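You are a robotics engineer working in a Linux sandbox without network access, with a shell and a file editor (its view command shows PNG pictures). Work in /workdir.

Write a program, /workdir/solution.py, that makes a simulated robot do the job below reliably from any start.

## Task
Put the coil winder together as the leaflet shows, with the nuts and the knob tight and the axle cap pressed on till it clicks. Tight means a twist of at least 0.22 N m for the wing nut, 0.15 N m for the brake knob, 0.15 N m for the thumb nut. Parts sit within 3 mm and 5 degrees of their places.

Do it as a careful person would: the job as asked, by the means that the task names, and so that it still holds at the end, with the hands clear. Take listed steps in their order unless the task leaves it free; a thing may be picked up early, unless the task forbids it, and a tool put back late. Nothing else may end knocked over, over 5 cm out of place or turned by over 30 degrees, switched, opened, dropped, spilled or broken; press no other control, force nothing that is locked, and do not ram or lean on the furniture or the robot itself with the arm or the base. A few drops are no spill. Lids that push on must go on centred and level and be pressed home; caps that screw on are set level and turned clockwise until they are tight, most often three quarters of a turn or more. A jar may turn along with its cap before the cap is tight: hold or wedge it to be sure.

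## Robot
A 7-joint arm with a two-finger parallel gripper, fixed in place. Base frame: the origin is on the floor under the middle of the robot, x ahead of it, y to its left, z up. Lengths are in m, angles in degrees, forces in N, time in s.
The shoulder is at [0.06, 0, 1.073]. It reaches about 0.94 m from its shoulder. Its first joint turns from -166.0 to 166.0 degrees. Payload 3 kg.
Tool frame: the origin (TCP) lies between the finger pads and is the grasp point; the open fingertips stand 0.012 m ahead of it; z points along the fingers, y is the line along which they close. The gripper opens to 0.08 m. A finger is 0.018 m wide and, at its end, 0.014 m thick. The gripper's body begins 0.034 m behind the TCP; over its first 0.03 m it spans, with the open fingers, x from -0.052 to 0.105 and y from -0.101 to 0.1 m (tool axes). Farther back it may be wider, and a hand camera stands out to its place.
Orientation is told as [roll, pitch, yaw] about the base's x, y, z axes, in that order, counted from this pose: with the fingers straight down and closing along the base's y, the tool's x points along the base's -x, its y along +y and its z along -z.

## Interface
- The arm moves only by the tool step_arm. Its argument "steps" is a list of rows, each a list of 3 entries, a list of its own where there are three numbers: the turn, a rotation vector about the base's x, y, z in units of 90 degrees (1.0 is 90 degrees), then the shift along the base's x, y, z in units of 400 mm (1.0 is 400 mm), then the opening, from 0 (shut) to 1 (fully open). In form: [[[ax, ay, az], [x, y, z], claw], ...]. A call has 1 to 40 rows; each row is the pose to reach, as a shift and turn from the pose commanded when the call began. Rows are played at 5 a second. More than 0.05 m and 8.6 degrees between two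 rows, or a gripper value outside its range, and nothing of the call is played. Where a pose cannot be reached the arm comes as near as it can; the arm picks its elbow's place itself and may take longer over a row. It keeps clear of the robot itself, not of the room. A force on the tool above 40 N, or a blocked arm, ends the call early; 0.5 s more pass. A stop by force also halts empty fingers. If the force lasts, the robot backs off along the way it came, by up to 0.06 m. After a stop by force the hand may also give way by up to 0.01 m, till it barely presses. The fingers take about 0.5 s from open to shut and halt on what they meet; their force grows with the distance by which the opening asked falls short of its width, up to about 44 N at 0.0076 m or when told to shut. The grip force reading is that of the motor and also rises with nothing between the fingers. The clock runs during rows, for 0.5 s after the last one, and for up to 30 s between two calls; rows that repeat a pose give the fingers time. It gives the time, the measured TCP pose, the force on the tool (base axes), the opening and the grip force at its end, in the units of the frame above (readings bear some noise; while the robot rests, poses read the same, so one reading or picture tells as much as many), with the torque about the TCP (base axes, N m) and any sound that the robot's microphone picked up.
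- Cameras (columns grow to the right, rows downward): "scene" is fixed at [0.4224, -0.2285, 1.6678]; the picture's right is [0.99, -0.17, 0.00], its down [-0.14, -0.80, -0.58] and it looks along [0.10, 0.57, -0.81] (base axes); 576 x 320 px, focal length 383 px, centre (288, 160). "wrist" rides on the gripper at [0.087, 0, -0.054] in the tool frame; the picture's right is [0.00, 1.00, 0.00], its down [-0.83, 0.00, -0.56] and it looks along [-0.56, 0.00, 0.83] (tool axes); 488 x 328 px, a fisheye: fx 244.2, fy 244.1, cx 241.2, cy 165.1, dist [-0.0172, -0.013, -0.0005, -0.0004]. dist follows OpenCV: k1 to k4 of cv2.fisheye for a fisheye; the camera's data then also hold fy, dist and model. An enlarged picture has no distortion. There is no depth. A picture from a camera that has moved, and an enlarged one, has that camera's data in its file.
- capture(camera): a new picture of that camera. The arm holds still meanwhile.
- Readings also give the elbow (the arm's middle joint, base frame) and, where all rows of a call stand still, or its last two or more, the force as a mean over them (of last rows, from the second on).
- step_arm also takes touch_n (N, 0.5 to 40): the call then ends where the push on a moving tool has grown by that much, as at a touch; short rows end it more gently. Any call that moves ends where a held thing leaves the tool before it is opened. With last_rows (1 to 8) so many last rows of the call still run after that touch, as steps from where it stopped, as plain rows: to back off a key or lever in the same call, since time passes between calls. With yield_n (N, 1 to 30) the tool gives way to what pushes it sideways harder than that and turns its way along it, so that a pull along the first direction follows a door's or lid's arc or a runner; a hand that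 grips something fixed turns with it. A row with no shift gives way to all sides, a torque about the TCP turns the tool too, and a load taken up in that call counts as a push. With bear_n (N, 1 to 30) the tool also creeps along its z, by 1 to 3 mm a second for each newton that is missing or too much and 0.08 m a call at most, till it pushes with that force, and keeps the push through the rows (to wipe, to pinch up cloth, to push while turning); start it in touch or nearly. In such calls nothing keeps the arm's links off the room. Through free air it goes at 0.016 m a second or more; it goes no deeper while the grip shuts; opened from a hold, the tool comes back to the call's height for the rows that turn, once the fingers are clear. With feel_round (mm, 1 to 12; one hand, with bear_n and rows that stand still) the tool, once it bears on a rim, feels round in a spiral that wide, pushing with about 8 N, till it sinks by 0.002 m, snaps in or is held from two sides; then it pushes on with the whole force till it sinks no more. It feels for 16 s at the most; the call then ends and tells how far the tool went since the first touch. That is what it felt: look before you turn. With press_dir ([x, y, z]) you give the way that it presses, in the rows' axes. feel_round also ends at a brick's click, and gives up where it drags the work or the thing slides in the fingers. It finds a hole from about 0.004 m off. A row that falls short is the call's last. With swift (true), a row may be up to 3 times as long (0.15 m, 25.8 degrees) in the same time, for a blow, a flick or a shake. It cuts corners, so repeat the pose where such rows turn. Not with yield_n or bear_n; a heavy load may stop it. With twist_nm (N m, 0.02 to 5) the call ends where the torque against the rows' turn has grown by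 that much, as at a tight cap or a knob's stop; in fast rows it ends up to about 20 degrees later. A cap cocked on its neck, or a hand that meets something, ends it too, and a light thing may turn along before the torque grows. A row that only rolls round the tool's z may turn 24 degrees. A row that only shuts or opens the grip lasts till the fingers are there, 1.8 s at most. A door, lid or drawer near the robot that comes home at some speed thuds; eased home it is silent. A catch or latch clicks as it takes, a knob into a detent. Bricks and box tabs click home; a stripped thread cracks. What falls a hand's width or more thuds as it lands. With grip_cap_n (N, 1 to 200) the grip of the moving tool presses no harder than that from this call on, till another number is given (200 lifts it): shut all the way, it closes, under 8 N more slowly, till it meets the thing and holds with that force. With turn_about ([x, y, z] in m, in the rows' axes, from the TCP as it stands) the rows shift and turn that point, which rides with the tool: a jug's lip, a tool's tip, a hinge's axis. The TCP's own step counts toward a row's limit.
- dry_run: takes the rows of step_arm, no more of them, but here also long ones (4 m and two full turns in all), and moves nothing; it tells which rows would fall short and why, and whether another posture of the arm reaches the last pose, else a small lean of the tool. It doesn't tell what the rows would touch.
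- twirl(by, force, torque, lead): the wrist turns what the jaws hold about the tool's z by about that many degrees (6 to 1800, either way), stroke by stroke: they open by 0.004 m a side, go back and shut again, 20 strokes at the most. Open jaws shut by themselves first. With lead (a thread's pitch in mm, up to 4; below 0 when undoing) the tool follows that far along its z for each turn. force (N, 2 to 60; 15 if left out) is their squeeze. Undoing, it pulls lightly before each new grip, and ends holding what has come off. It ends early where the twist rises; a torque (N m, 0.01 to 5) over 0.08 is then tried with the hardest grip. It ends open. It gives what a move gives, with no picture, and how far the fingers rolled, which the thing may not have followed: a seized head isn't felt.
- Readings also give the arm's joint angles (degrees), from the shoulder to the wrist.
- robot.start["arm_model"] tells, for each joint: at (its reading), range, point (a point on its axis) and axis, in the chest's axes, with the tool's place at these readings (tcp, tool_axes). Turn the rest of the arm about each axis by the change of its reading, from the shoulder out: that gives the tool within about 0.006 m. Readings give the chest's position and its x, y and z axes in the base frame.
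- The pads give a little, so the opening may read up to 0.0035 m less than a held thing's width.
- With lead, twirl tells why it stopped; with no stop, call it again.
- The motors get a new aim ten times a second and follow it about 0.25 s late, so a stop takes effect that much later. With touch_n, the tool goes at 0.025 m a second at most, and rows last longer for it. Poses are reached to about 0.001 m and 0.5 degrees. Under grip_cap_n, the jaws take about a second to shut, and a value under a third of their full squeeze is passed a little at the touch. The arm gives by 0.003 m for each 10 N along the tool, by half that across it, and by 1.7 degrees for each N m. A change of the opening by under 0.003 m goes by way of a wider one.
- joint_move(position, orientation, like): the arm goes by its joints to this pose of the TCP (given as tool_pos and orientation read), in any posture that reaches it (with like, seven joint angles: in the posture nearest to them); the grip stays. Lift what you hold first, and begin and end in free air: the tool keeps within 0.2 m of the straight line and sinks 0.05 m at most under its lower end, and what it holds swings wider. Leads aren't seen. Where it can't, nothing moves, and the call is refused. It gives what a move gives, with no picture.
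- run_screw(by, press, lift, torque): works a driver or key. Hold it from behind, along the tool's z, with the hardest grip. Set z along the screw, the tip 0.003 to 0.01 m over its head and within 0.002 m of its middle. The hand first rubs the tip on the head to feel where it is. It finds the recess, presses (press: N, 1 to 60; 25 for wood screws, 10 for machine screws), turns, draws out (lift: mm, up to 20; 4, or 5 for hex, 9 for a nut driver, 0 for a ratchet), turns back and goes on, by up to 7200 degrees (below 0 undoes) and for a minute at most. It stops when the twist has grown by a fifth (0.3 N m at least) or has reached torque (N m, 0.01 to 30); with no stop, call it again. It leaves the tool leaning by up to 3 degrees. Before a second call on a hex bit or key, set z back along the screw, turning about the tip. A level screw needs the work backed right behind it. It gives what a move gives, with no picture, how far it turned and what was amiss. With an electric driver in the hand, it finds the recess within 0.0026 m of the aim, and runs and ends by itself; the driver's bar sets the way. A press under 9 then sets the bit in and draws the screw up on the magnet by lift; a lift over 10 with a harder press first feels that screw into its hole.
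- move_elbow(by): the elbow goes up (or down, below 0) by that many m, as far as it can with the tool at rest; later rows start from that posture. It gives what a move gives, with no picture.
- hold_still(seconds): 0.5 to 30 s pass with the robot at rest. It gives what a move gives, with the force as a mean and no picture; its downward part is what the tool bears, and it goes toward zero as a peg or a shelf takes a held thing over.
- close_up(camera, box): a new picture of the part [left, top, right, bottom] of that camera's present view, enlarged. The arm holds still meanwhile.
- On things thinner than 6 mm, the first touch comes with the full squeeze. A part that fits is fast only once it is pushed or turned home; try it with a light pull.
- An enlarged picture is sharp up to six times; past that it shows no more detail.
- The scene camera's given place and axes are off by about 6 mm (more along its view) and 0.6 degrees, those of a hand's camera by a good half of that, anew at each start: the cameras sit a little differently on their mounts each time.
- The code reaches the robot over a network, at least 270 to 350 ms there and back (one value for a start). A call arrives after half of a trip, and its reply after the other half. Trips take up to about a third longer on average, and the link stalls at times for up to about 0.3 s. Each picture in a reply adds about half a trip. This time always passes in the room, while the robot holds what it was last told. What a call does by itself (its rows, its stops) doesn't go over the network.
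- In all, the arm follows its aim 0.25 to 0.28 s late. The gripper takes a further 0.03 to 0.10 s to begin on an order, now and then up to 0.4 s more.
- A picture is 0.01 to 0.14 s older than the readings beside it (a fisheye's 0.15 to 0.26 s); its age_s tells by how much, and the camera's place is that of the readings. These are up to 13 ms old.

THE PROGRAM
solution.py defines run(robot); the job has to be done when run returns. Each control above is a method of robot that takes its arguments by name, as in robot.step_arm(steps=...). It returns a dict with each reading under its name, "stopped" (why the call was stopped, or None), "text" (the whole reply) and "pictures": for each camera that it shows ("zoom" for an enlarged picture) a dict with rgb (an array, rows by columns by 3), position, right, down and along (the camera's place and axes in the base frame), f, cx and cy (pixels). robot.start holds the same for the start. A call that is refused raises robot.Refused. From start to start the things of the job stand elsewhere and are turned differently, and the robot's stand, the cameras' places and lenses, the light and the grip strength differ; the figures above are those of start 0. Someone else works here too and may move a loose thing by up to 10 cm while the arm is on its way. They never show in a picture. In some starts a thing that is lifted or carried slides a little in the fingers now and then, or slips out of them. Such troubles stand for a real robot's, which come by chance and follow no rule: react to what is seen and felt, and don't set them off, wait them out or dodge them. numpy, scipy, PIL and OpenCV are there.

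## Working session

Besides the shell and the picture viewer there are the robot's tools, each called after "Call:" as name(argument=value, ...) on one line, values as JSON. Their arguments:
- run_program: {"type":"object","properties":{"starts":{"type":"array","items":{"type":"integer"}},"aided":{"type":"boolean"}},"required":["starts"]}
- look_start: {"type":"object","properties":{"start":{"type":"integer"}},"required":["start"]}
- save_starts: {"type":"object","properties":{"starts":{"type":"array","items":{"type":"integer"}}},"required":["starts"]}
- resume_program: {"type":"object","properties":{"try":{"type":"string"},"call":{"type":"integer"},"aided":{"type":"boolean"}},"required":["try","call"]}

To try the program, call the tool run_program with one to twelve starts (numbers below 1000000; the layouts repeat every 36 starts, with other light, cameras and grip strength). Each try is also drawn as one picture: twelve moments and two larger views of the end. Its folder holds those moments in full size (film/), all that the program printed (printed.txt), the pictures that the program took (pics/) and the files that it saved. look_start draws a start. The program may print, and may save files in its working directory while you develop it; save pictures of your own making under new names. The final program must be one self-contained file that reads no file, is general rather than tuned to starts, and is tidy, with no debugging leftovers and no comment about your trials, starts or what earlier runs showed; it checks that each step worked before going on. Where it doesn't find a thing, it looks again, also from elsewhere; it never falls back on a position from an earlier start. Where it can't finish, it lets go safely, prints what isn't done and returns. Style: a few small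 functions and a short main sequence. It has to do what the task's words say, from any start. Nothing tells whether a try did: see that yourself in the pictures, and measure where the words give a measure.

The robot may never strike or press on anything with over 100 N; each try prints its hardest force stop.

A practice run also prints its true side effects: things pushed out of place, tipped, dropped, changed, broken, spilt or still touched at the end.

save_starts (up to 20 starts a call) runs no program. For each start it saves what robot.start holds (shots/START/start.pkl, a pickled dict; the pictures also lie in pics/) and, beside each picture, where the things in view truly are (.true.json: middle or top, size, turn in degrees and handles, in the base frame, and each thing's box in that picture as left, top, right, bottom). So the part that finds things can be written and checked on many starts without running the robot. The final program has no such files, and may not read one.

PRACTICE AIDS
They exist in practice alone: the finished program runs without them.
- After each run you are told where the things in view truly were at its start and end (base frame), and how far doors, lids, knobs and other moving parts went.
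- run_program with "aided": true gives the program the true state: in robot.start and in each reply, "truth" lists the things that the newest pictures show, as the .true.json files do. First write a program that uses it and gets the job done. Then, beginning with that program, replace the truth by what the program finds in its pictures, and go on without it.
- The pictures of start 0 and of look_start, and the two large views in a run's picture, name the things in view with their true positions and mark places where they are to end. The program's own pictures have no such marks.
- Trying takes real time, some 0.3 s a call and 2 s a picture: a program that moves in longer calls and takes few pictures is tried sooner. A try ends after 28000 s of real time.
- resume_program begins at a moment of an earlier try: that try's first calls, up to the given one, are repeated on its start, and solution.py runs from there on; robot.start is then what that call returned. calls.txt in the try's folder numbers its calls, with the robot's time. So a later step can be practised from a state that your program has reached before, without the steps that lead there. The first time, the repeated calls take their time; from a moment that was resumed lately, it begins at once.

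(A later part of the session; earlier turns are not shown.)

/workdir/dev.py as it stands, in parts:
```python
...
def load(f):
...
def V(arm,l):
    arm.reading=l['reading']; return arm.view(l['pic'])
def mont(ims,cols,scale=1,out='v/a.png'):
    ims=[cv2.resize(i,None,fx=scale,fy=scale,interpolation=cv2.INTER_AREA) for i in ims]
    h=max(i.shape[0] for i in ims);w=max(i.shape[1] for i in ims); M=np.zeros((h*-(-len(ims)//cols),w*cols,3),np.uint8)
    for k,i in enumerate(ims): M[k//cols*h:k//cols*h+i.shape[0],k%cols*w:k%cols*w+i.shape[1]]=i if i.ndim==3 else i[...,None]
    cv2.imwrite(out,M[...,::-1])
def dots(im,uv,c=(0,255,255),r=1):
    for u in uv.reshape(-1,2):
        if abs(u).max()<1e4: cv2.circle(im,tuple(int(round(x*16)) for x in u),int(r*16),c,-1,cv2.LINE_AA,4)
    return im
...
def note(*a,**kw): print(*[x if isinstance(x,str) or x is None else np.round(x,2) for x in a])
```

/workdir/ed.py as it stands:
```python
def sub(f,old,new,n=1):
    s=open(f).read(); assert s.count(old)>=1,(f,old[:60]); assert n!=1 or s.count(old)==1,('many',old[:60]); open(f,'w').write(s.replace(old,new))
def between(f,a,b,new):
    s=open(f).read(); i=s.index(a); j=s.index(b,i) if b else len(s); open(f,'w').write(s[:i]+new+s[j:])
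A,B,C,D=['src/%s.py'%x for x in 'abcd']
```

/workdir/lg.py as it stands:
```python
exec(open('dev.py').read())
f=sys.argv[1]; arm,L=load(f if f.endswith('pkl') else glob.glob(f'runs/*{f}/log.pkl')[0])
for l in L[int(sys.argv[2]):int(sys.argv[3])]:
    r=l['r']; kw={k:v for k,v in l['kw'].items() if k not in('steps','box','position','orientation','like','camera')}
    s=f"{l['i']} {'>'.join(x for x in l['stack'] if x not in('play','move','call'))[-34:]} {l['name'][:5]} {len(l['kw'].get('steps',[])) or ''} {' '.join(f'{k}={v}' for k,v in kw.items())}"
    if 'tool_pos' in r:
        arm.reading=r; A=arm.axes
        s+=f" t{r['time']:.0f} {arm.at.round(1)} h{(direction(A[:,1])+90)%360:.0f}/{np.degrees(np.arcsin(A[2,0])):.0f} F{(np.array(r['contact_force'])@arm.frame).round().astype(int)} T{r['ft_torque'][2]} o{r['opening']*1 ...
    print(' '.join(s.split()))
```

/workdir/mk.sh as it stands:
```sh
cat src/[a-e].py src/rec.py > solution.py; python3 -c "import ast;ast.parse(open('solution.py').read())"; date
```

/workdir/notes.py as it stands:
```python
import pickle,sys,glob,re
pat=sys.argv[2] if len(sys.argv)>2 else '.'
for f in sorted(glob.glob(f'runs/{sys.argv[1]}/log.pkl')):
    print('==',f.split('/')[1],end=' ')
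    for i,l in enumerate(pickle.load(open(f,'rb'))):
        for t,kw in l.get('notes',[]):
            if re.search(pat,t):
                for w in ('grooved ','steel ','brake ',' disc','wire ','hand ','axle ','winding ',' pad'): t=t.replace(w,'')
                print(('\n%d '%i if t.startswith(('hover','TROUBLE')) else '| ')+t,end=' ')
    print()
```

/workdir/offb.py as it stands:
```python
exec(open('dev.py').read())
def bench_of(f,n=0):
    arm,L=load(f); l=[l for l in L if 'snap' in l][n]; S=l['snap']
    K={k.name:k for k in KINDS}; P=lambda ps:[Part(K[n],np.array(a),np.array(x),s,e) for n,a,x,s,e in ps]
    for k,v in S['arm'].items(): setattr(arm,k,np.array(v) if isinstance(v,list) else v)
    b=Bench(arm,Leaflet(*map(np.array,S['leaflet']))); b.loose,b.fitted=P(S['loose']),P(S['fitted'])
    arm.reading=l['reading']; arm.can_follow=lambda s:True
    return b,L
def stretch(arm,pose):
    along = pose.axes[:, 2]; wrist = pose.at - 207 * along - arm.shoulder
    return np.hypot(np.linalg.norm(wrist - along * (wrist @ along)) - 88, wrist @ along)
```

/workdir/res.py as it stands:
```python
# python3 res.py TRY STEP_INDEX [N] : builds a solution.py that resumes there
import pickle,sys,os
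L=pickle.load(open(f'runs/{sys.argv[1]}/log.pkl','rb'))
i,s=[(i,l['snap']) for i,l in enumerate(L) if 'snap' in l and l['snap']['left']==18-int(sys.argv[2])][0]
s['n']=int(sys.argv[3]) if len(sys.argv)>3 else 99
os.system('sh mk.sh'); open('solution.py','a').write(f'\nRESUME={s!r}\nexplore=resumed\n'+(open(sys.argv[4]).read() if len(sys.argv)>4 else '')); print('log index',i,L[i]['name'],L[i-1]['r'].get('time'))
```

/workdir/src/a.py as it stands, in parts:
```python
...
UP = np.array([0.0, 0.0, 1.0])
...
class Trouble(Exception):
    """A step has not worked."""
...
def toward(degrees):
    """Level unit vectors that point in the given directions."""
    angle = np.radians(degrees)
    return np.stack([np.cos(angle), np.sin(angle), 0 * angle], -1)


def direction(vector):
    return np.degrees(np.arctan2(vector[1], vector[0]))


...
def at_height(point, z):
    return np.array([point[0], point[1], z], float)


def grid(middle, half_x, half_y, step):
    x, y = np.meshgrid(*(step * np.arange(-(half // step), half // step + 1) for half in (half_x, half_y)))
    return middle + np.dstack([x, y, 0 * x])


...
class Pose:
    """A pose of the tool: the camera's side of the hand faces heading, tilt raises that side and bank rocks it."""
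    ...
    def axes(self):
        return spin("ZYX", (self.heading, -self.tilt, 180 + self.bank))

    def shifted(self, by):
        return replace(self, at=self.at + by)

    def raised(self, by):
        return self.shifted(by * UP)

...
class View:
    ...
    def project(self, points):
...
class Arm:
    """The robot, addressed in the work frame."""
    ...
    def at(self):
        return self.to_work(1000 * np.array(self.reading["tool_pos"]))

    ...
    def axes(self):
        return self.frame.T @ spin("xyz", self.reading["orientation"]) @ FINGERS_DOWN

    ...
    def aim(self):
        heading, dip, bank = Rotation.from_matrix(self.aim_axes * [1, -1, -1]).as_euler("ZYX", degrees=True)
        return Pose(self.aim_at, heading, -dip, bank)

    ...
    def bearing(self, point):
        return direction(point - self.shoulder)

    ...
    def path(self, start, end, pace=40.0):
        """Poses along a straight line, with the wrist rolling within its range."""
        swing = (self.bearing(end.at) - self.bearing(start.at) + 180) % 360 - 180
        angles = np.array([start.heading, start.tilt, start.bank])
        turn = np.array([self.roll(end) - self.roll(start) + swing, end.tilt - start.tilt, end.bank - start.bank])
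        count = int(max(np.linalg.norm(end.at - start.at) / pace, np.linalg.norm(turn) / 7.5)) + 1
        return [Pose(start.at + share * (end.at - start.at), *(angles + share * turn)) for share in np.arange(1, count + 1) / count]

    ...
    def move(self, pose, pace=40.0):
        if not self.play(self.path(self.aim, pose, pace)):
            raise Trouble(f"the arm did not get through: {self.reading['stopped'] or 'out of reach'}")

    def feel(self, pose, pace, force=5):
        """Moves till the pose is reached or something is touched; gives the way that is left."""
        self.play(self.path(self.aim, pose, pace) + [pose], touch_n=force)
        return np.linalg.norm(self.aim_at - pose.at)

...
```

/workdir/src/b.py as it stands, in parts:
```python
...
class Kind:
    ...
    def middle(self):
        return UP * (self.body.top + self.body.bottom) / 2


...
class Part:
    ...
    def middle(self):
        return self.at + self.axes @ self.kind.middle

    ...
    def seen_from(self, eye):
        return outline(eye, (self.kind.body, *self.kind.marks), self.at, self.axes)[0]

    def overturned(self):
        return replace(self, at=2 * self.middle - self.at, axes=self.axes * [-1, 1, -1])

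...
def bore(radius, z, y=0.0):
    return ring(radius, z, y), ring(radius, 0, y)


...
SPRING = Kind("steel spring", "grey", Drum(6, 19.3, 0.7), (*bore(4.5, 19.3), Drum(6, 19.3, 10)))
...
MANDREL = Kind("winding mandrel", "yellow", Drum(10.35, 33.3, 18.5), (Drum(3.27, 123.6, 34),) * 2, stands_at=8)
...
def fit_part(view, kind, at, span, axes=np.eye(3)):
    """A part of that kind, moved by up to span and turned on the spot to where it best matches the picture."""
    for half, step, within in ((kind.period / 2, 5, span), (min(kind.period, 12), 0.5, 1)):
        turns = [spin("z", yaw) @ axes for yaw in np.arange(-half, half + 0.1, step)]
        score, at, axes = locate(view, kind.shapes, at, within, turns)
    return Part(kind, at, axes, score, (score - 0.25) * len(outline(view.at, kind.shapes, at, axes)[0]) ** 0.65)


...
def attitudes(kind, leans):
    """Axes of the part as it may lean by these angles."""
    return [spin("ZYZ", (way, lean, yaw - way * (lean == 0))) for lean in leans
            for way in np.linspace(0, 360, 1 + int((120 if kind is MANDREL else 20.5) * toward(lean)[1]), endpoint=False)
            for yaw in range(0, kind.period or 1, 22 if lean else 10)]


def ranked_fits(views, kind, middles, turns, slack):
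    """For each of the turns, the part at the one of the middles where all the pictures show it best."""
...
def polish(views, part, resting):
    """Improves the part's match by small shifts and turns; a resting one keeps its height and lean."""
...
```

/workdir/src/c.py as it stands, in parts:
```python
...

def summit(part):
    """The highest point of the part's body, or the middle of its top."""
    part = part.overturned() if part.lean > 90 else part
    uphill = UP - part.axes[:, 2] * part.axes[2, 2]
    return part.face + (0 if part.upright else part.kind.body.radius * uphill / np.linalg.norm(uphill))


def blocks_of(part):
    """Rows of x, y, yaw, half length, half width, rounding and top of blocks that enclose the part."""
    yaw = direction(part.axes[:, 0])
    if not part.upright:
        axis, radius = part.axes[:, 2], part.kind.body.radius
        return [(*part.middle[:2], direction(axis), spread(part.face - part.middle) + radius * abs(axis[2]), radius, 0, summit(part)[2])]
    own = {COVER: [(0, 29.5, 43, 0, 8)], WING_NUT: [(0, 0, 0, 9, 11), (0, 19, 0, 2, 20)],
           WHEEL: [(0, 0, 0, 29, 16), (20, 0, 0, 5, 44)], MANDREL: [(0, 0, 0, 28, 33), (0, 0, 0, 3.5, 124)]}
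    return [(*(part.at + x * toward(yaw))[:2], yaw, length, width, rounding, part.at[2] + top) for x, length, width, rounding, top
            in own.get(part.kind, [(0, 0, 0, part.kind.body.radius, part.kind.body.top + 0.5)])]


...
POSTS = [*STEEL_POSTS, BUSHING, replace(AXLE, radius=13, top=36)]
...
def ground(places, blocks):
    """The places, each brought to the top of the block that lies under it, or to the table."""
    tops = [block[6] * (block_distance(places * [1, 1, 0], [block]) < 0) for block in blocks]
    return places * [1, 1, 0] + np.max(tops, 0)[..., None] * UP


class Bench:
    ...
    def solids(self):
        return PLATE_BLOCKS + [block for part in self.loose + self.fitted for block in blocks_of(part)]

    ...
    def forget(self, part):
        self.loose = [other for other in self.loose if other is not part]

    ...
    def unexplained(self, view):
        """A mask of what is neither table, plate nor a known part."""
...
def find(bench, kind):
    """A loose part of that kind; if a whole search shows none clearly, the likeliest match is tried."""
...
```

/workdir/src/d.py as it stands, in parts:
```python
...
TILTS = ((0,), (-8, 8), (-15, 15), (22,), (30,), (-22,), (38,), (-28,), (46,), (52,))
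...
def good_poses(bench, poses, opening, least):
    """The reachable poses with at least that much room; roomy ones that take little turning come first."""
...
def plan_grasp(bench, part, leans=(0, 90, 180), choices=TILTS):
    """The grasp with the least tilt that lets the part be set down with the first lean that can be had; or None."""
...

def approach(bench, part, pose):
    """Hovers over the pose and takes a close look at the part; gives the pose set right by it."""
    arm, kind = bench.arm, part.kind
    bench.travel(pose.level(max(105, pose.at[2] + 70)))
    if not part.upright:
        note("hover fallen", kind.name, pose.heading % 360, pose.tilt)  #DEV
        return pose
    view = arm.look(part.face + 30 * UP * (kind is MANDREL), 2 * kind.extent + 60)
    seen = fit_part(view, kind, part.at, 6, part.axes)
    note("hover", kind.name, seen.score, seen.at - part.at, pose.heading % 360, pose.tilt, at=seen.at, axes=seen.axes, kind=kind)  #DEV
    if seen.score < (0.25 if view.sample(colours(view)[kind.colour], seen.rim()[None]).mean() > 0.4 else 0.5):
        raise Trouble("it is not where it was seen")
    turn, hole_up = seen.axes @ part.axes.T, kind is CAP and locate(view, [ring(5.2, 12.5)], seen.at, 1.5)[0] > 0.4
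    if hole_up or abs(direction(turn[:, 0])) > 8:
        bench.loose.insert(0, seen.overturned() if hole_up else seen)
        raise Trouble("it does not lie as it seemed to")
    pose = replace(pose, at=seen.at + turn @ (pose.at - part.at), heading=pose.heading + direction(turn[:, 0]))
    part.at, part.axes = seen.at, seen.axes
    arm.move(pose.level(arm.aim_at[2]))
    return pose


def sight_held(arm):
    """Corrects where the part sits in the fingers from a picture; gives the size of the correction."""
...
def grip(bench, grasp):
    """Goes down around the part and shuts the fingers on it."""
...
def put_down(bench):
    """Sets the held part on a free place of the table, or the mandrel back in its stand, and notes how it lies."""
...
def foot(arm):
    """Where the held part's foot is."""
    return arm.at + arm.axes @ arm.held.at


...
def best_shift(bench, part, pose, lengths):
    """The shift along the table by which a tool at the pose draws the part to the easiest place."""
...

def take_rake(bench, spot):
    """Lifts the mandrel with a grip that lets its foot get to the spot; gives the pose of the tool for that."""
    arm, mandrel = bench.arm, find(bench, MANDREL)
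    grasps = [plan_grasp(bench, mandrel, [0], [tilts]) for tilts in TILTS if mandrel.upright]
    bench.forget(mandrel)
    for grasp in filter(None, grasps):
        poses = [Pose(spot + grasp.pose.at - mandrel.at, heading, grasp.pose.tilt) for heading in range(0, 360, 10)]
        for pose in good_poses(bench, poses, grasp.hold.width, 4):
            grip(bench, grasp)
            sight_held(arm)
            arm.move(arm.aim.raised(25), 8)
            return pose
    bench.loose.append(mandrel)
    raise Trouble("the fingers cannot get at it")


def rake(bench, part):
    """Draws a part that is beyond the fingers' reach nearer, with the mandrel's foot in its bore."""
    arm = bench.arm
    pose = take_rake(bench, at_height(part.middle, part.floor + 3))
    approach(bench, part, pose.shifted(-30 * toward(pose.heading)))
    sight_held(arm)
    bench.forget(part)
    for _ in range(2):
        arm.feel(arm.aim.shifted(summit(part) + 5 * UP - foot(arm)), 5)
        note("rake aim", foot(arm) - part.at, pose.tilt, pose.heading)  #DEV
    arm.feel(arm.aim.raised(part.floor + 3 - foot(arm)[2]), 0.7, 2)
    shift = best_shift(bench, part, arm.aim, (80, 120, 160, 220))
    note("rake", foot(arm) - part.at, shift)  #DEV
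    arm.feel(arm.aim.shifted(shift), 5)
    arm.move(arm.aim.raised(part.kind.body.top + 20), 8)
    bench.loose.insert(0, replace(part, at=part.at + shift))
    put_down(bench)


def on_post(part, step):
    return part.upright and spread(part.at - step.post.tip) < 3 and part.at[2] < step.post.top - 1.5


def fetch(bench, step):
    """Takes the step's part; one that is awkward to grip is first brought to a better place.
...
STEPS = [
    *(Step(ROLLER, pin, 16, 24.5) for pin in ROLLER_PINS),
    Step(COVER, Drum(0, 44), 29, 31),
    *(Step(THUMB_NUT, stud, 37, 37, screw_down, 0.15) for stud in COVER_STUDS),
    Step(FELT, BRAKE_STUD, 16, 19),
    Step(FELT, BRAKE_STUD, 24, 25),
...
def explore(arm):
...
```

```bash
cd /workdir && cat > t30.py <<'E'
exec(open('offb.py').read())
b,_=bench_of('runs/040_start34/log.pkl'); arm=b.arm
_,L=load('runs/042_start34/log.pkl')
b.loose=[p for p in b.loose if p.kind is not SPRING]
ims=[]
for l in L:
    for t,kw in l.get('notes',[]):
        if t.startswith('stray') and kw['at'][1]>150:
            ls=[x for x in L[:l['i']+1] if 'pic' in x][-3:]
            views=[V(arm,x) for x in ls]
            for v in views: v.unexplained=b.unexplained(v)
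            place=np.array(t.split('[')[2].split(']')[0].split(),float)
            places=np.vstack(grid(place,54,54,3))
            g=ranked_fits(views,SPRING,places+SPRING.middle,attitudes(SPRING,[0]),1.7)[0]
            true=polish(views,Part(SPRING,np.array([-257.5,186.8,0]),np.eye(3)),True)
            g2=ranked_fits(views,SPRING,true.middle[None],attitudes(SPRING,[0]),1.7)[0]
            posts = [at_height(post.tip, z) for post in POSTS for z in np.arange(ground(post.tip, b.solids())[2], post.top, 1)]
            g3=ranked_fits(views,SPRING,np.vstack([places,*posts])+SPRING.middle,attitudes(SPRING,[0]),1.7)[0]
            print(l['i'],t,'| coarse',g.at,round(g.score,2),'polished',polish(views,g,True).score,'true',true.at,true.score,g2.score,'posts',g3.at,g3.score)
            if len(ims)<6:
              for v in views:
                im=v.rgb.copy(); dots(im,v.project(true.seen_from(v.at))); dots(im,v.project(g3.seen_from(v.at)),(255,0,0)); ims.append(im)
              ims+=[(v.unexplained*255).astype(np.uint8) for v in views]
mont(ims,3,0.8)
E
python3 t30.py
```

```text
106 stray steel spring 0.5 [-257.2 186.8 6. ] 90.0 [-254.4 199.2 0. ] 0:0.25 | coarse [-251.4  196.2    0. ] 0.21 polished 0.23196582374709532 true [-252.4  190.9    0. ] 0.24248217618028214 0.21220465993064452 posts [-251.4  196.2    0. ] 0.2094126171908278
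232 stray steel spring 0.52 [-248.7 202.6 6. ] 90.0 [-254.6 198.2 0. ] 0:0.25 | coarse [-251.6  189.2    0. ] 0.21 polished 0.2741369680687977 true [-252.6  190.2    0. ] 0.2746169982777205 0.22951795872427994 posts [-251.6  189.2    0. ] 0.2241446368749542
390 stray steel spring 0.47 [-256.6 190.5 6. ] 90.0 [-252.3 202.5 0. ] 0:0.27 | coarse [-252.3  196.5    0. ] 0.27 polished 0.2635602396126227 true [-251.8  194.6    0. ] 0.2635030705156865 0.22765715893016303 posts [-252.3  196.5    0. ] 0.2616040935339501
461 stray steel spring 0.51 [-255.5 189.1 6. ] 90.0 [-253.1 201.8 0. ] 0:0.30 | coarse [-253.1  195.8    0. ] 0.3 polished 0.3055042284316915 true [-251.5  194.3    0. ] 0.2927349742975285 0.27784123253479415 posts [-253.1  195.8    0. ] 0.29972490135695423
532 stray steel spring 0.49 [-246.6 206.3 6. ] 90.0 [-252.5 202. 0. ] 0:0.25 | coarse [-252.5  196.     0. ] 0.27 polished 0.2583559432924495 true [-251.5  194.1    0. ] 0.24599068397061194 0.21359815023760262 posts [-252.5  196.     0. ] 0.27236327871668936
591 stray steel spring 0.74 [-257.7 186.9 0. ] 0.0 [-258.8 187.3 0. ] 90:0.42 | coarse [-258.8  187.3    0. ] 0.52 polished 0.7409661855165822 true [-257.5  186.8    0. ] 0.7412291453652825 0.6193308979427194 posts [-258.8  187.3    0. ] 0.51716016805205
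```

View /workdir/v/a.png

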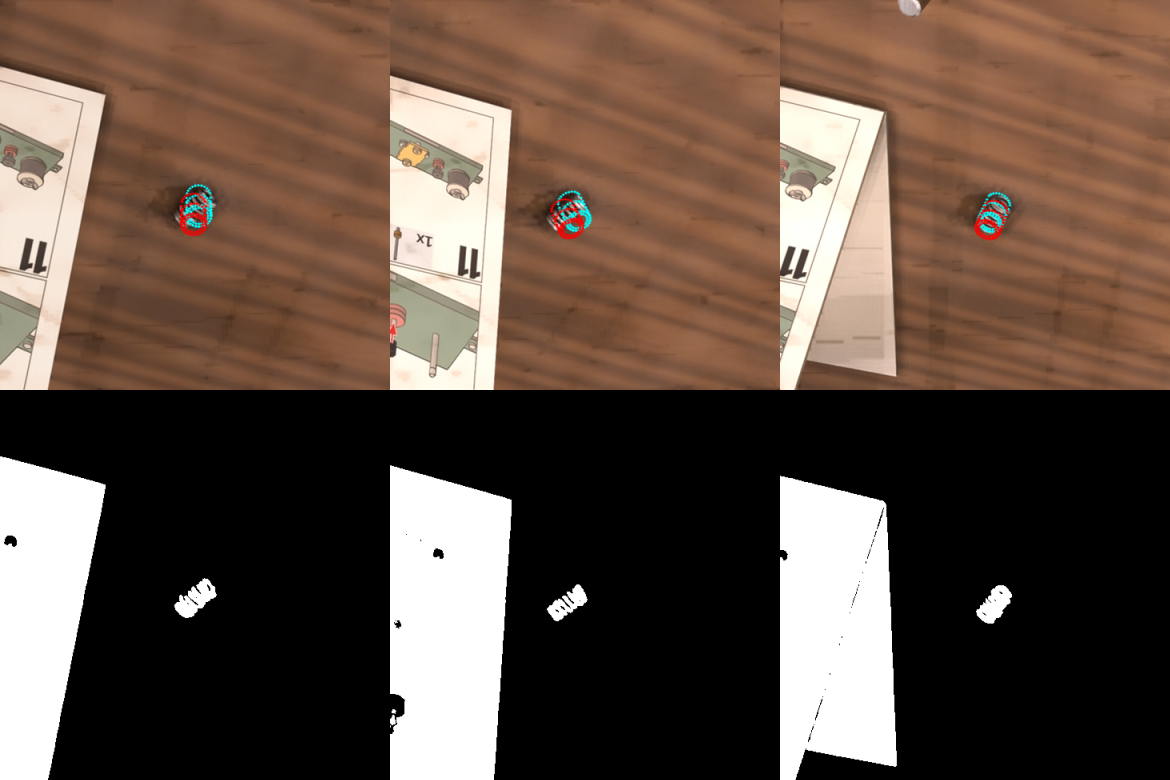

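```bash
cd /workdir && cat > /tmp/e.py <<'E'
from ed import *
between(D,'def rake(bench, part):','def on_post(','''def rake(bench, part):
    """Draws a part that is beyond the fingers' reach nearer, with the mandrel's foot in its bore."""
    arm = bench.arm
    pose = take_rake(bench, part)
    approach(bench, part, pose.shifted(-30 * toward(pose.heading)))
    sight_held(arm)
    above = arm.aim.shifted(part.face + 4 * UP - foot(arm))
    for _ in range(5):
        arm.feel(above, 5)
        left = arm.feel(above.raised(-part.kind.body.top - 1), 0.7, 2)
        note("rake", left, foot(arm) - part.at)  #DEV
        if left < 3:
            break
        above = above.shifted(at_height(part.at - foot(arm), 0))
    else:
        raise Trouble("the mandrel's foot does not go into it")
    bench.forget(part)
    arm.feel(arm.aim.shifted(best_shift(bench, part, arm.aim, (80, 120, 160, 220))), 5)
    bench.loose.insert(0, replace(part, at=at_height(foot(arm), part.at[2])))
    arm.move(arm.aim.raised(part.kind.body.top + 20), 4)
    put_down(bench)


''')
sub(D,'''def take_rake(bench, spot):
    """Lifts the mandrel with a grip that lets its foot get to the spot; gives the pose of the tool for that."""
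    arm, mandrel = bench.arm, find(bench, MANDREL)
    grasps = [plan_grasp(bench, mandrel, [0], [tilts]) for tilts in TILTS if mandrel.upright]
''','''def take_rake(bench, part):
    """Lifts the mandrel with a grip that lets its foot get to the part; gives the pose of the tool for that."""
    arm, mandrel = bench.arm, find(bench, MANDREL)
    grasps = [plan_grasp(bench, mandrel, [0], [tilts]) for tilts in TILTS if mandrel.upright and part.upright]
''')
sub(D,"Pose(spot + grasp.pose.at - mandrel.at,","Pose(part.at + grasp.pose.at - mandrel.at,")
between(C,'def summit(part):','def blocks_of','''def summit(part):
    """The highest point of the part's body, or the middle of its top or ridge."""
    part = part.overturned() if part.lean > 90 else part
    uphill = UP - part.axes[:, 2] * part.axes[2, 2]
    centre = part.middle if part.lean > 85 else part.face
    return centre + (0 if part.upright else part.kind.body.radius * uphill / np.linalg.norm(uphill))


''')
E
python3 -c "import sys;sys.path.insert(0,'.');exec(open('/tmp/e.py').read())"
cat > /tmp/x.py <<'E'
def _job(robot):
    arm=Arm(robot); bench=explore(arm)
    fetch(bench,STEPS[10])
E
python3 res.py 040_start34 17 99 /tmp/x.py
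```

```text
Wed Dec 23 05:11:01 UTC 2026
log index 101 close_up 127.7
```

Call:
resume_program(try="040_start34", call=101, aided=true)

```text
start 34: the program ran to its end; ended at 226 s after 67 calls; force stops 0; side effects: cw mandrel is still touched; picture: runs/043_start34/film.png
truly, at the start (base frame, m): cork disc middle [0.397, -0.799, 0.744], turned -124.0 degrees; wire spool middle [0.624, -0.209, 0.765], turned 31.0 degrees; felt pad middle [0.425, -0.26, 0.744], turned -167.0 degrees; felt pad middle [0.264, -0.737, 0.744], turned -84.0 degrees; grooved roller middle [0.419, -0.339, 0.746], turned -151.0 degrees; grooved roller middle [0.348, -0.627, 0.746], turned -37.0 degrees; grooved roller middle [0.175, -0.482, 0.746], turned -130.0 degrees; grooved roller middle [0.282, -0.414, 0.746], turned -98.0 degrees; grooved roller middle [0.34, -0.388, 0.746], turned 177.0 degrees; roller cover middle [0.282, -0.525, 0.744], turned 140.0 degrees; hand wheel middle [0.17, -0.668, 0.762], turned -110.0 degrees; winding mandrel middle [0.71, -0.297, 0.81], turned -126.0 degrees; wing nut middle [0.704, -0.138, 0.75], turned 149.0 degrees; brake knob middle [0.807, -0.1, 0.746], turned 166.0 degrees; thumb nut middle [0.636, -0.12, 0.744], turned -41.0 degrees; thumb nut middle [0.344, -0.451, 0.744], turned 164.0 degrees
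truly, at the end (base frame, m): cork disc middle [0.397, -0.799, 0.744], turned -124.0 degrees; wire spool middle [0.624, -0.209, 0.765], turned 31.0 degrees; felt pad middle [0.425, -0.26, 0.744], turned -167.0 degrees; grooved roller middle [0.419, -0.339, 0.746], turned -151.0 degrees; grooved roller middle [0.348, -0.627, 0.746], turned -37.0 degrees; grooved roller middle [0.175, -0.482, 0.746], turned -130.0 degrees; grooved roller middle [0.282, -0.414, 0.746], turned -98.0 degrees; grooved roller middle [0.34, -0.388, 0.746], turned 177.0 degrees; roller cover middle [0.282, -0.525, 0.744], turned 140.0 degrees; hand wheel middle [0.17, -0.668, 0.762], turned -110.0 degrees; winding mandrel middle [0.711, -0.296, 0.83], turned -12.0 degrees; wing nut middle [0.704, -0.138, 0.75], turned 149.0 degrees; brake knob middle [0.807, -0.1, 0.746], turned 166.0 degrees; thumb nut middle [0.636, -0.12, 0.744], turned -41.0 degrees; thumb nut middle [0.344, -0.451, 0.744], turned 164.0 degrees; axle cap middle [0.52, -0.296, 0.747], turned -106.0 degrees
Traceback (most recent call last):
  File "solution.py", line 1647, in run
    try: _job(REC)
         ~~~~^^^^^
  File "solution.py", line 1678, in _job
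    fetch(bench,STEPS[10])
    ~~~~~^^^^^^^^^^^^^^^^^
  File "solution.py", line 1352, in fetch
    rake(bench, part)
    ~~~~^^^^^^^^^^^^^
  File "solution.py", line 1332, in rake
    put_down(bench)
    ~~~~~~~~^^^^^^^
  File "solution.py", line 1213, in put_down
    raise Trouble("there is no room to put it down")
<run_path>.Trouble: there is no room to put it down

## calls 68 sim 225.6 real 104
```

```bash
cd /workdir && python3 notes.py 043_start34 | cut -c1-900; python3 lg.py 043_start34 33 75 | cut -c1-240
```

```text
== 043_start34 
20 hover mandrel 0.58 [-0.1 0.1 0. ] 350.0 30 | held mandrel 0.36 [0.1 0.2 0.1] 6.0 
31 hover spring 0.65 [ 0.6 -0.2 0. ] 90 30 | held mandrel 0.36 [-0.1 -0.1 -0.1] 6.0 | rake 0.0 [1. 0.6 2.5] 
33 fetch>rake>sight_held>look>settle hold_ seconds=0.5 t166 [-245.9 178.3 184.4] h90/30 F[ 0 0 -1] T-0.02 o6.0 q36,63,-134
34 fetch>rake>sight_held>look close
35 fetch>rake>feel step_ 12 touch_n=5 t170 [-245.2 209.5 139.8] h90/30 F[1 1 0] T0.02 o6.0 q34,45,-141
36 fetch>rake>feel step_ 30 touch_n=2 t177 [-244.5 209.2 117.9] h90/30 F[ 0 1 -1] T-0.02 o6.0 q34,43,-141
37 fetch>rake>feel step_ 40 touch_n=5 t186 [-342.8 39. 119.3] h90/30 F[0 1 0] T0.01 o6.0 q31,90,-104
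38 fetch>rake>feel step_ 6 touch_n=5 t188 [-355.2 17.5 118.8] h90/30 F[ 0 0 -1] T0.0 o6.0 q31,93,-101
39 fetch>rake step_ 10 t191 [-354.6 17.4 157.7] h90/30 F[ 0 0 -1] T0.02 o6.0 q33,95,-104
40 es>good_poses><genexpr>>can_follow dry_r 2
41 t_down>travel><genexpr>>can_follow dry_r 3
42 fetch>rake>put_down>travel step_ 1 t193 [-354.6 17.8 174.4] h90/30 F[0 1 0] T0.03 o6.0 q34,95,-106
43 fetch>rake>put_down>travel step_ 3 t194 [-244.7 34.7 174.6] h75/30 F[ 0 0 -1] T-0.04 o6.0 q31,102,-97
44 fetch>rake>put_down>travel>descend step_ 1 t195 [-244.2 34.7 173.2] h75/30 F[ 0 0 -1] T-0.01 o6.0 q31,102,-97
45 >rake>put_down>travel>descend>feel step_ 6 touch_n=5 t198 [-244.8 34.7 154. ] h75/30 F[ 1 0 -1] T-0.02 o6.0 q29,101,-95
46 fetch>rake>put_down>feel step_ 7 touch_n=5 t199 [-245.2 33.7 143.2] h75/30 F[ 0 -1 0] T0.0 o6.0 q29,101,-94 stopped in row 5: the force on the tool changed by as much as was aske
47 es>good_poses><genexpr>>can_follow dry_r 2
48 t_down>travel><genexpr>>can_follow dry_r 3
49 fetch>rake>put_down>travel step_ 2 t201 [-244.6 32.4 169.1] h75/30 F[ 1 0 -1] T0.01 o6.0 q30,102,-96
50 >rake>put_down>travel>anchor>swing joint t202 [-244.6 34.4 169.1] h75/30 F[ 0 -1 -2] T0.02 o6.0 q28,102,-97
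51 fetch>rake>put_down>travel step_ 3 t204 [-245.1 34.2 170.1] h90/30 F[0 0 0] T0.0 o6.0 q31,104,-112
52 >rake>put_down>travel>descend>feel step_ 5 touch_n=5 t206 [-244.2 33.8 152.1] h90/30 F[ 0 1 -1] T0.0 o6.0 q29,104,-110
53 fetch>rake>put_down>feel step_ 7 touch_n=5 t208 [-243.9 34.4 143.3] h90/30 F[ 0 -1 2] T0.0 o6.0 q28,103,-109 stopped in row 5: the force on the tool changed by as much as was aske
54 es>good_poses><genexpr>>can_follow dry_r 2
55 t_down>travel><genexpr>>can_follow dry_r 3
56 fetch>rake>put_down>travel step_ 2 t210 [-243.8 34.6 168.8] h90/30 F[ 0 0 -1] T0.02 o6.0 q30,104,-112
57 >rake>put_down>travel>anchor>swing joint t211 [-243.6 34.8 169. ] h90/30 F[1 0 0] T0.06 o6.0 q28,104,-112
58 fetch>rake>put_down>travel step_ 5 t213 [-244.3 34.4 169.3] h60/30 F[0 0 0] T0.0 o6.0 q23,98,-86
59 >rake>put_down>travel>descend>feel step_ 5 touch_n=5 t215 [-244.7 34.3 153. ] h60/30 F[0 0 0] T0.01 o6.0 q22,98,-85
60 fetch>rake>put_down>feel step_ 7 touch_n=5 t216 [-245.4 34.1 143.4] h60/30 F[0 0 0] T0.01 o6.0 q21,98,-84 stopped in row 5: the force on the tool changed by as much as was aske
61 es>good_poses><genexpr>>can_follow dry_r 3
62 t_down>travel><genexpr>>can_follow dry_r 4
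63 fetch>rake>put_down>travel step_ 2 t218 [-245.3 33.4 168.7] h60/30 F[-1 -1 -1] T0.02 o6.0 q22,99,-86
64 >rake>put_down>travel>anchor>swing joint t220 [-244.7 34.2 169.6] h60/30 F[-1 0 0] T-0.01 o6.0 q22,98,-86
65 fetch>rake>put_down>travel step_ 7 t222 [-243.8 33.9 169.4] h105/30 F[-1 0 -1] T-0.02 o6.0 q32,106,-132
66 >rake>put_down>travel>descend>feel step_ 5 touch_n=5 t224 [-243.9 34.5 153. ] h105/30 F[-1 0 -1] T0.04 o6.0 q30,105,-130
67 fetch>rake>put_down>feel step_ 7 touch_n=5 t226 [-245.6 34.6 143.4] h105/30 F[0 0 0] T-0.02 o6.0 q29,104,-129 stopped in row 5: the force on the tool changed by as much as was aske
```

View /workdir/runs/043_start34/film.png

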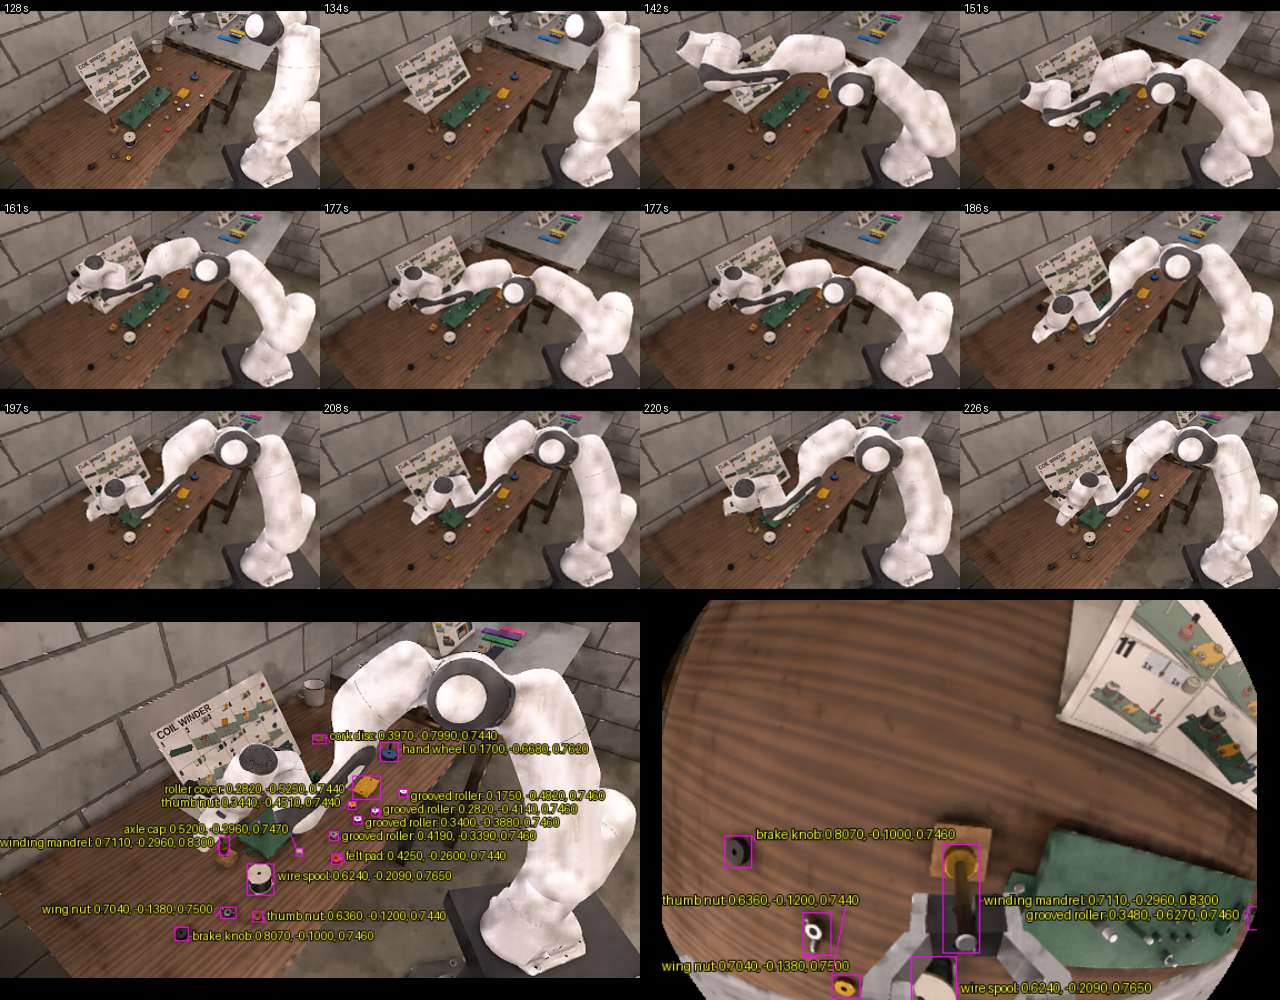

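```bash
cd /workdir && ls runs/043_start34/film && python3 - <<'E'
import cv2,glob,numpy as np
fs=sorted(glob.glob('runs/043_start34/film/*.png'))
ims=[cv2.imread(f) for f in fs]
ims=[cv2.resize(i[200:300,150:280],(520,400),interpolation=cv2.INTER_CUBIC) for i in ims[6:12]]
cv2.imwrite('v/a.png',np.vstack([np.hstack(ims[i:i+3]) for i in (0,3)]))
E
```

```text
00_128s.png
01_134s.png
02_142s.png
03_151s.png
04_161s.png
05_177s.png
06_177s.png
07_186s.png
08_197s.png
09_208s.png
10_220s.png
11_226s.png
```

View /workdir/v/a.png

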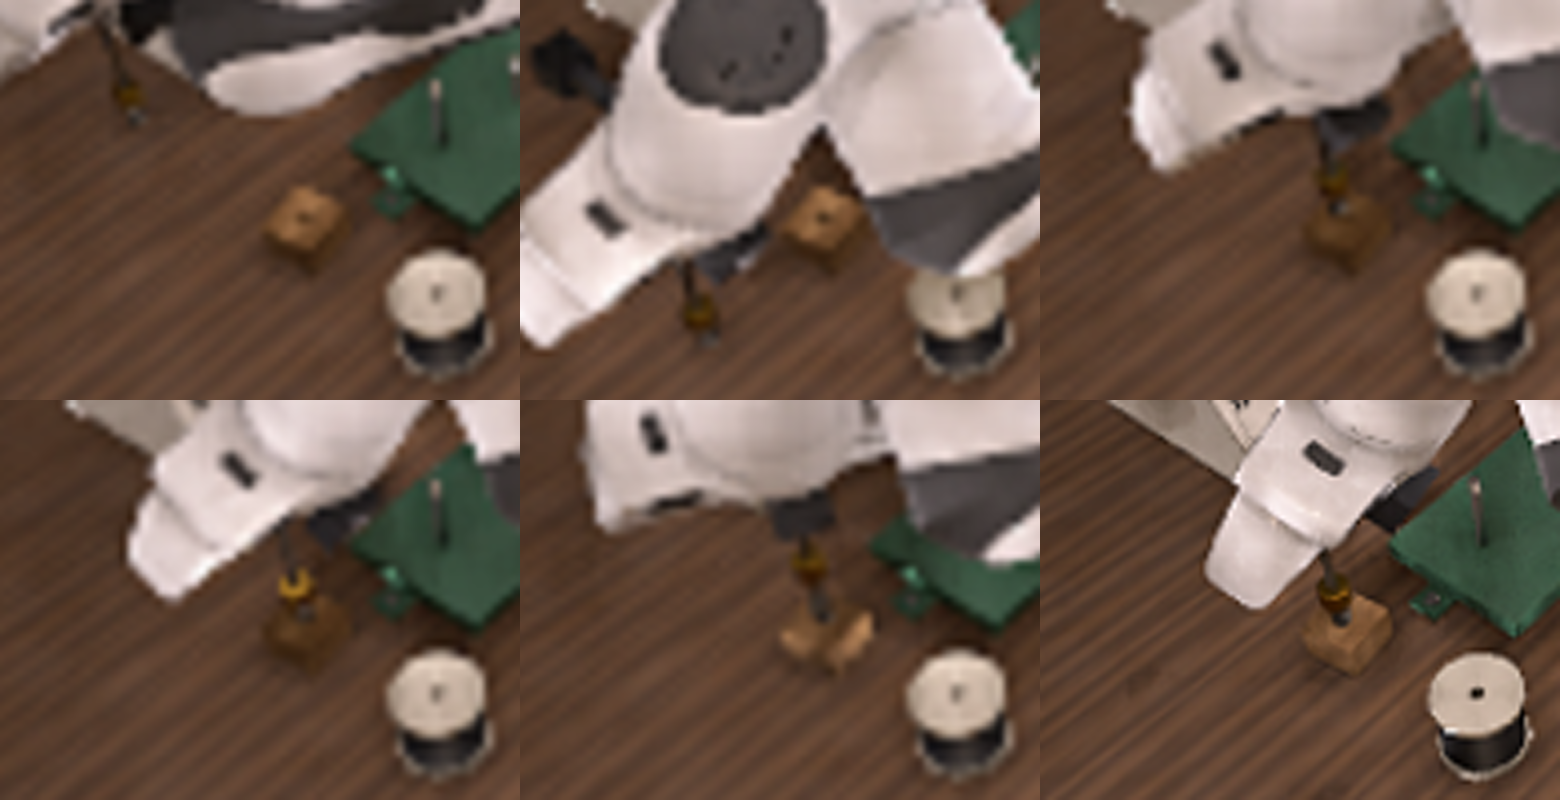

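```bash
cd /workdir && cat > t28.py <<'E'
exec(open('dev.py').read())
ims=[]
def crop(v,at,axes):
    c=v.project(at+axes@[0,0,12.]); px=v.focal/np.linalg.norm(at-v.at); s=500/(36*px)
    M=np.array([[s,0,250-s*c[0]],[0,s,250-s*c[1]]]); im=cv2.warpAffine(v.rgb,M,(500,500),flags=cv2.INTER_CUBIC); im=(255*(im/255)**.6).astype(np.uint8)
    side=np.cross(axes[:,2],at-v.at); side/=np.linalg.norm(side)
    for r,col in((3,(255,0,0)),(4,(0,255,255))):
        dots(im,(v.project(np.array([at+axes[:,2]*z+side*r*k for z in range(0,19,2) for k in(-1,1)]))-c)*s+250,col)
    ims.append(im)
for f in ('037_start314','037_start308'):
    arm,L=load(f'runs/{f}/log.pkl')
    l,kw=[(l,kw) for l in L for t,kw in l.get('notes',[]) if t.startswith('held winding')][-1]; crop(V(arm,l),kw['at'],kw['axes'])
arm,L=load('runs/042_start34/log.pkl')
l,kw=[(l,kw) for l in L for t,kw in l.get('notes',[]) if t.startswith('stray winding')][-1]
for x in [x for x in L[:l['i']+1] if 'pic' in x][-3:]: crop(V(arm,x),kw['at'],kw['axes'])
mont(ims,3)
E
python3 t28.py
```

```text
(no output)
```

View /workdir/v/a.png

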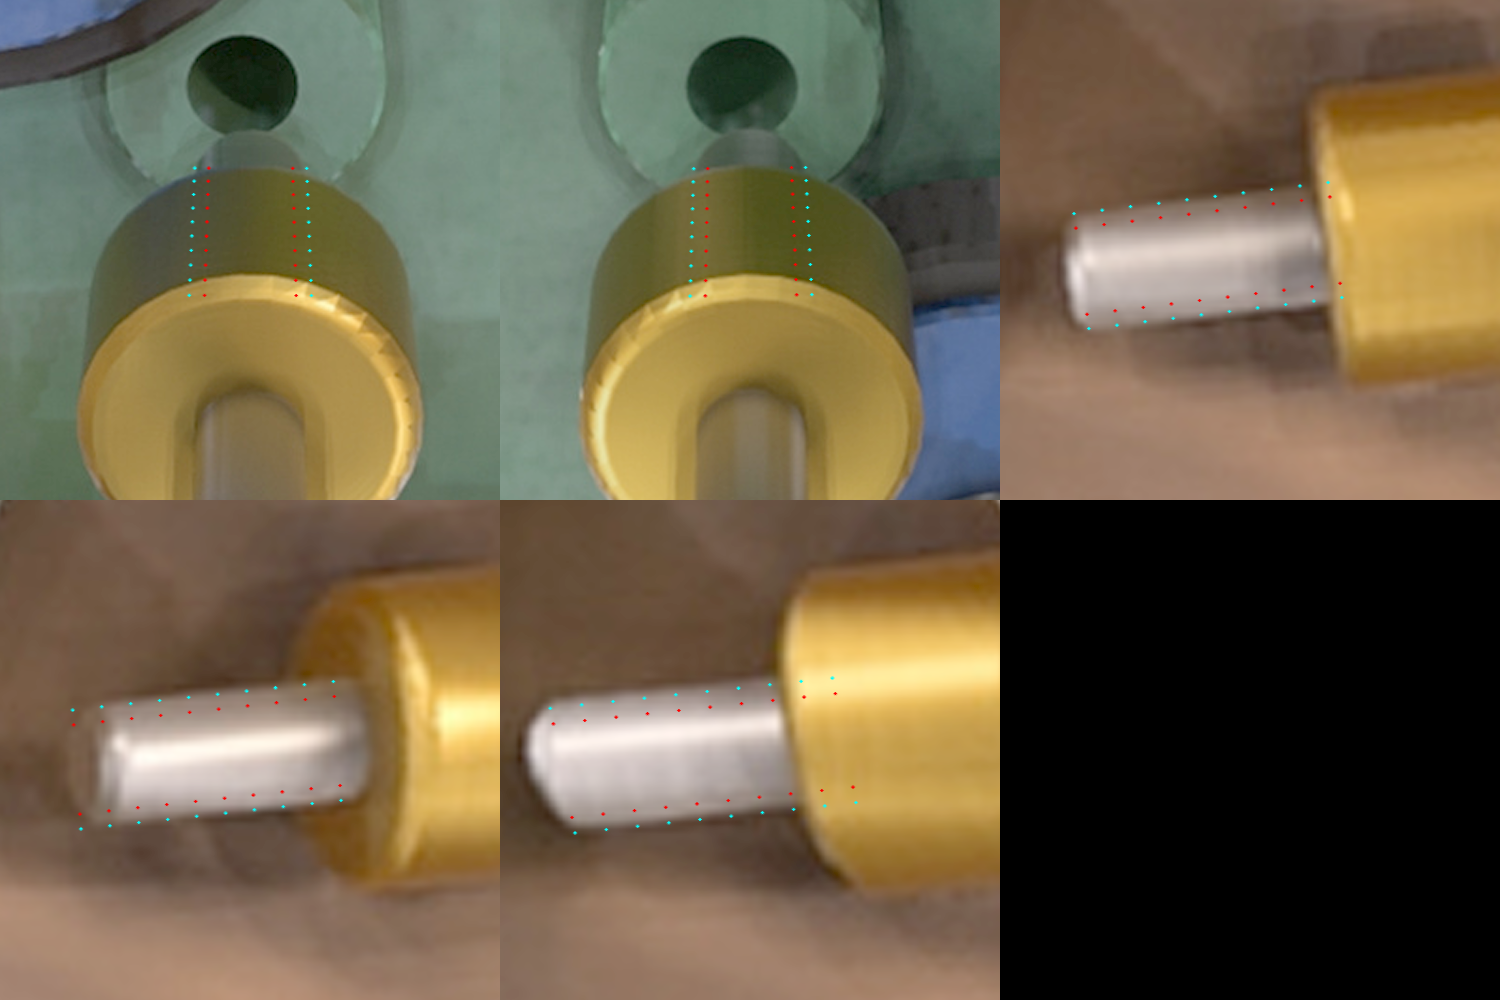

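```bash
cd /workdir && cat > /tmp/e.py <<'E'
from ed import *
between(D,'def take_rake(bench, part):','def on_post(','''def take_rake(bench, spot):
    """Lifts the mandrel with a grip that lets its foot get to the spot; gives the pose of the tool for that."""
    arm, mandrel = bench.arm, find(bench, MANDREL)
    grasps = [plan_grasp(bench, mandrel, [0], [tilts]) for tilts in TILTS if mandrel.upright]
    bench.forget(mandrel)
    for grasp in filter(None, grasps):
        poses = [Pose(spot + grasp.pose.at - mandrel.at, heading, grasp.pose.tilt) for heading in range(0, 360, 10)]
        for pose in good_poses(bench, poses, grasp.hold.width, 10):
            grip(bench, grasp)
            arm.move(arm.aim.raised(25), 8)
            return pose
    bench.loose.append(mandrel)
    raise Trouble("it is out of reach")


def rake(bench, part):
    """Draws a part that is beyond the fingers' reach nearer, in short strokes with the mandrel's foot behind it."""
    arm, gap, over = bench.arm, part.kind.extent + 9, part.kind.body.top + 12
    if not part.upright:
        raise Trouble("the fingers cannot get at it")
    pose = take_rake(bench, part.at + gap * toward(arm.bearing(part.at)))
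    bench.forget(part)
    goal = part.at + best_shift(bench, part, pose, [160])
    for _ in range(8):
        way = toward(direction(goal - part.at))
        behind = arm.held.pose(part.at - gap * way + 4 * UP, pose.heading)
        for stop in (behind.raised(over), behind, behind.shifted(25 * way), behind.shifted(22 * way + over * UP)):
            if arm.feel(stop, 4, 3) > 2:
                raise Trouble("the mandrel met something")
            note("stroke", foot(arm) - part.at)  #DEV
        part.at = part.at + 19 * way
        approach(bench, part, arm.held.pose(part.at - 35 * toward(pose.heading), pose.heading), 12)
    bench.loose.insert(0, part)
    put_down(bench)


''')
sub(D,'def approach(bench, part, pose):','def approach(bench, part, pose, span=6):')
sub(D,'fit_part(view, kind, part.at, 6, part.axes)','fit_part(view, kind, part.at, span, part.axes)')
E
python3 -c "import sys;sys.path.insert(0,'.');exec(open('/tmp/e.py').read())"
python3 res.py 040_start34 17 99 /tmp/x.py
```

```text
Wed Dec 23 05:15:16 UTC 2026
log index 101 close_up 127.7
```

Call:
resume_program(try="040_start34", call=101, aided=true)

```text
start 34: the program ran to its end; ended at 400 s after 160 calls; force stops 0; side effects: cw spring is still touched; picture: runs/044_start34/film.png
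truly, at the start (base frame, m): cork disc middle [0.397, -0.799, 0.744], turned -124.0 degrees; wire spool middle [0.624, -0.209, 0.765], turned 31.0 degrees; felt pad middle [0.425, -0.26, 0.744], turned -167.0 degrees; felt pad middle [0.264, -0.737, 0.744], turned -84.0 degrees; grooved roller middle [0.419, -0.339, 0.746], turned -151.0 degrees; grooved roller middle [0.348, -0.627, 0.746], turned -37.0 degrees; grooved roller middle [0.175, -0.482, 0.746], turned -130.0 degrees; grooved roller middle [0.282, -0.414, 0.746], turned -98.0 degrees; grooved roller middle [0.34, -0.388, 0.746], turned 177.0 degrees; roller cover middle [0.282, -0.525, 0.744], turned 140.0 degrees; hand wheel middle [0.17, -0.668, 0.762], turned -110.0 degrees; winding mandrel middle [0.71, -0.297, 0.81], turned -126.0 degrees; wing nut middle [0.704, -0.138, 0.75], turned 149.0 degrees; brake knob middle [0.807, -0.1, 0.746], turned 166.0 degrees; thumb nut middle [0.636, -0.12, 0.744], turned -41.0 degrees; thumb nut middle [0.344, -0.451, 0.744], turned 164.0 degrees
truly, at the end (base frame, m): wire spool middle [0.624, -0.209, 0.765], turned 31.0 degrees; felt pad middle [0.425, -0.26, 0.744], turned -167.0 degrees; steel spring middle [0.795, -0.273, 0.776], turned 71.0 degrees; grooved roller middle [0.419, -0.339, 0.746], turned -151.0 degrees; grooved roller middle [0.34, -0.388, 0.746], turned 177.0 degrees; winding mandrel middle [0.71, -0.297, 0.81], turned -66.0 degrees; wing nut middle [0.704, -0.138, 0.75], turned 149.0 degrees; brake knob middle [0.807, -0.1, 0.746], turned 166.0 degrees; thumb nut middle [0.636, -0.12, 0.744], turned -41.0 degrees; thumb nut middle [0.344, -0.451, 0.744], turned 164.0 degrees; axle cap middle [0.52, -0.296, 0.747], turned -106.0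 degrees; wooden block middle [0.71, -0.297, 0.753], turned -126.0 degrees; coil winder leaflet middle [0.683, -0.632, 0.873], turned -134.0 degrees
## calls 161 sim 399.4 real 546
```

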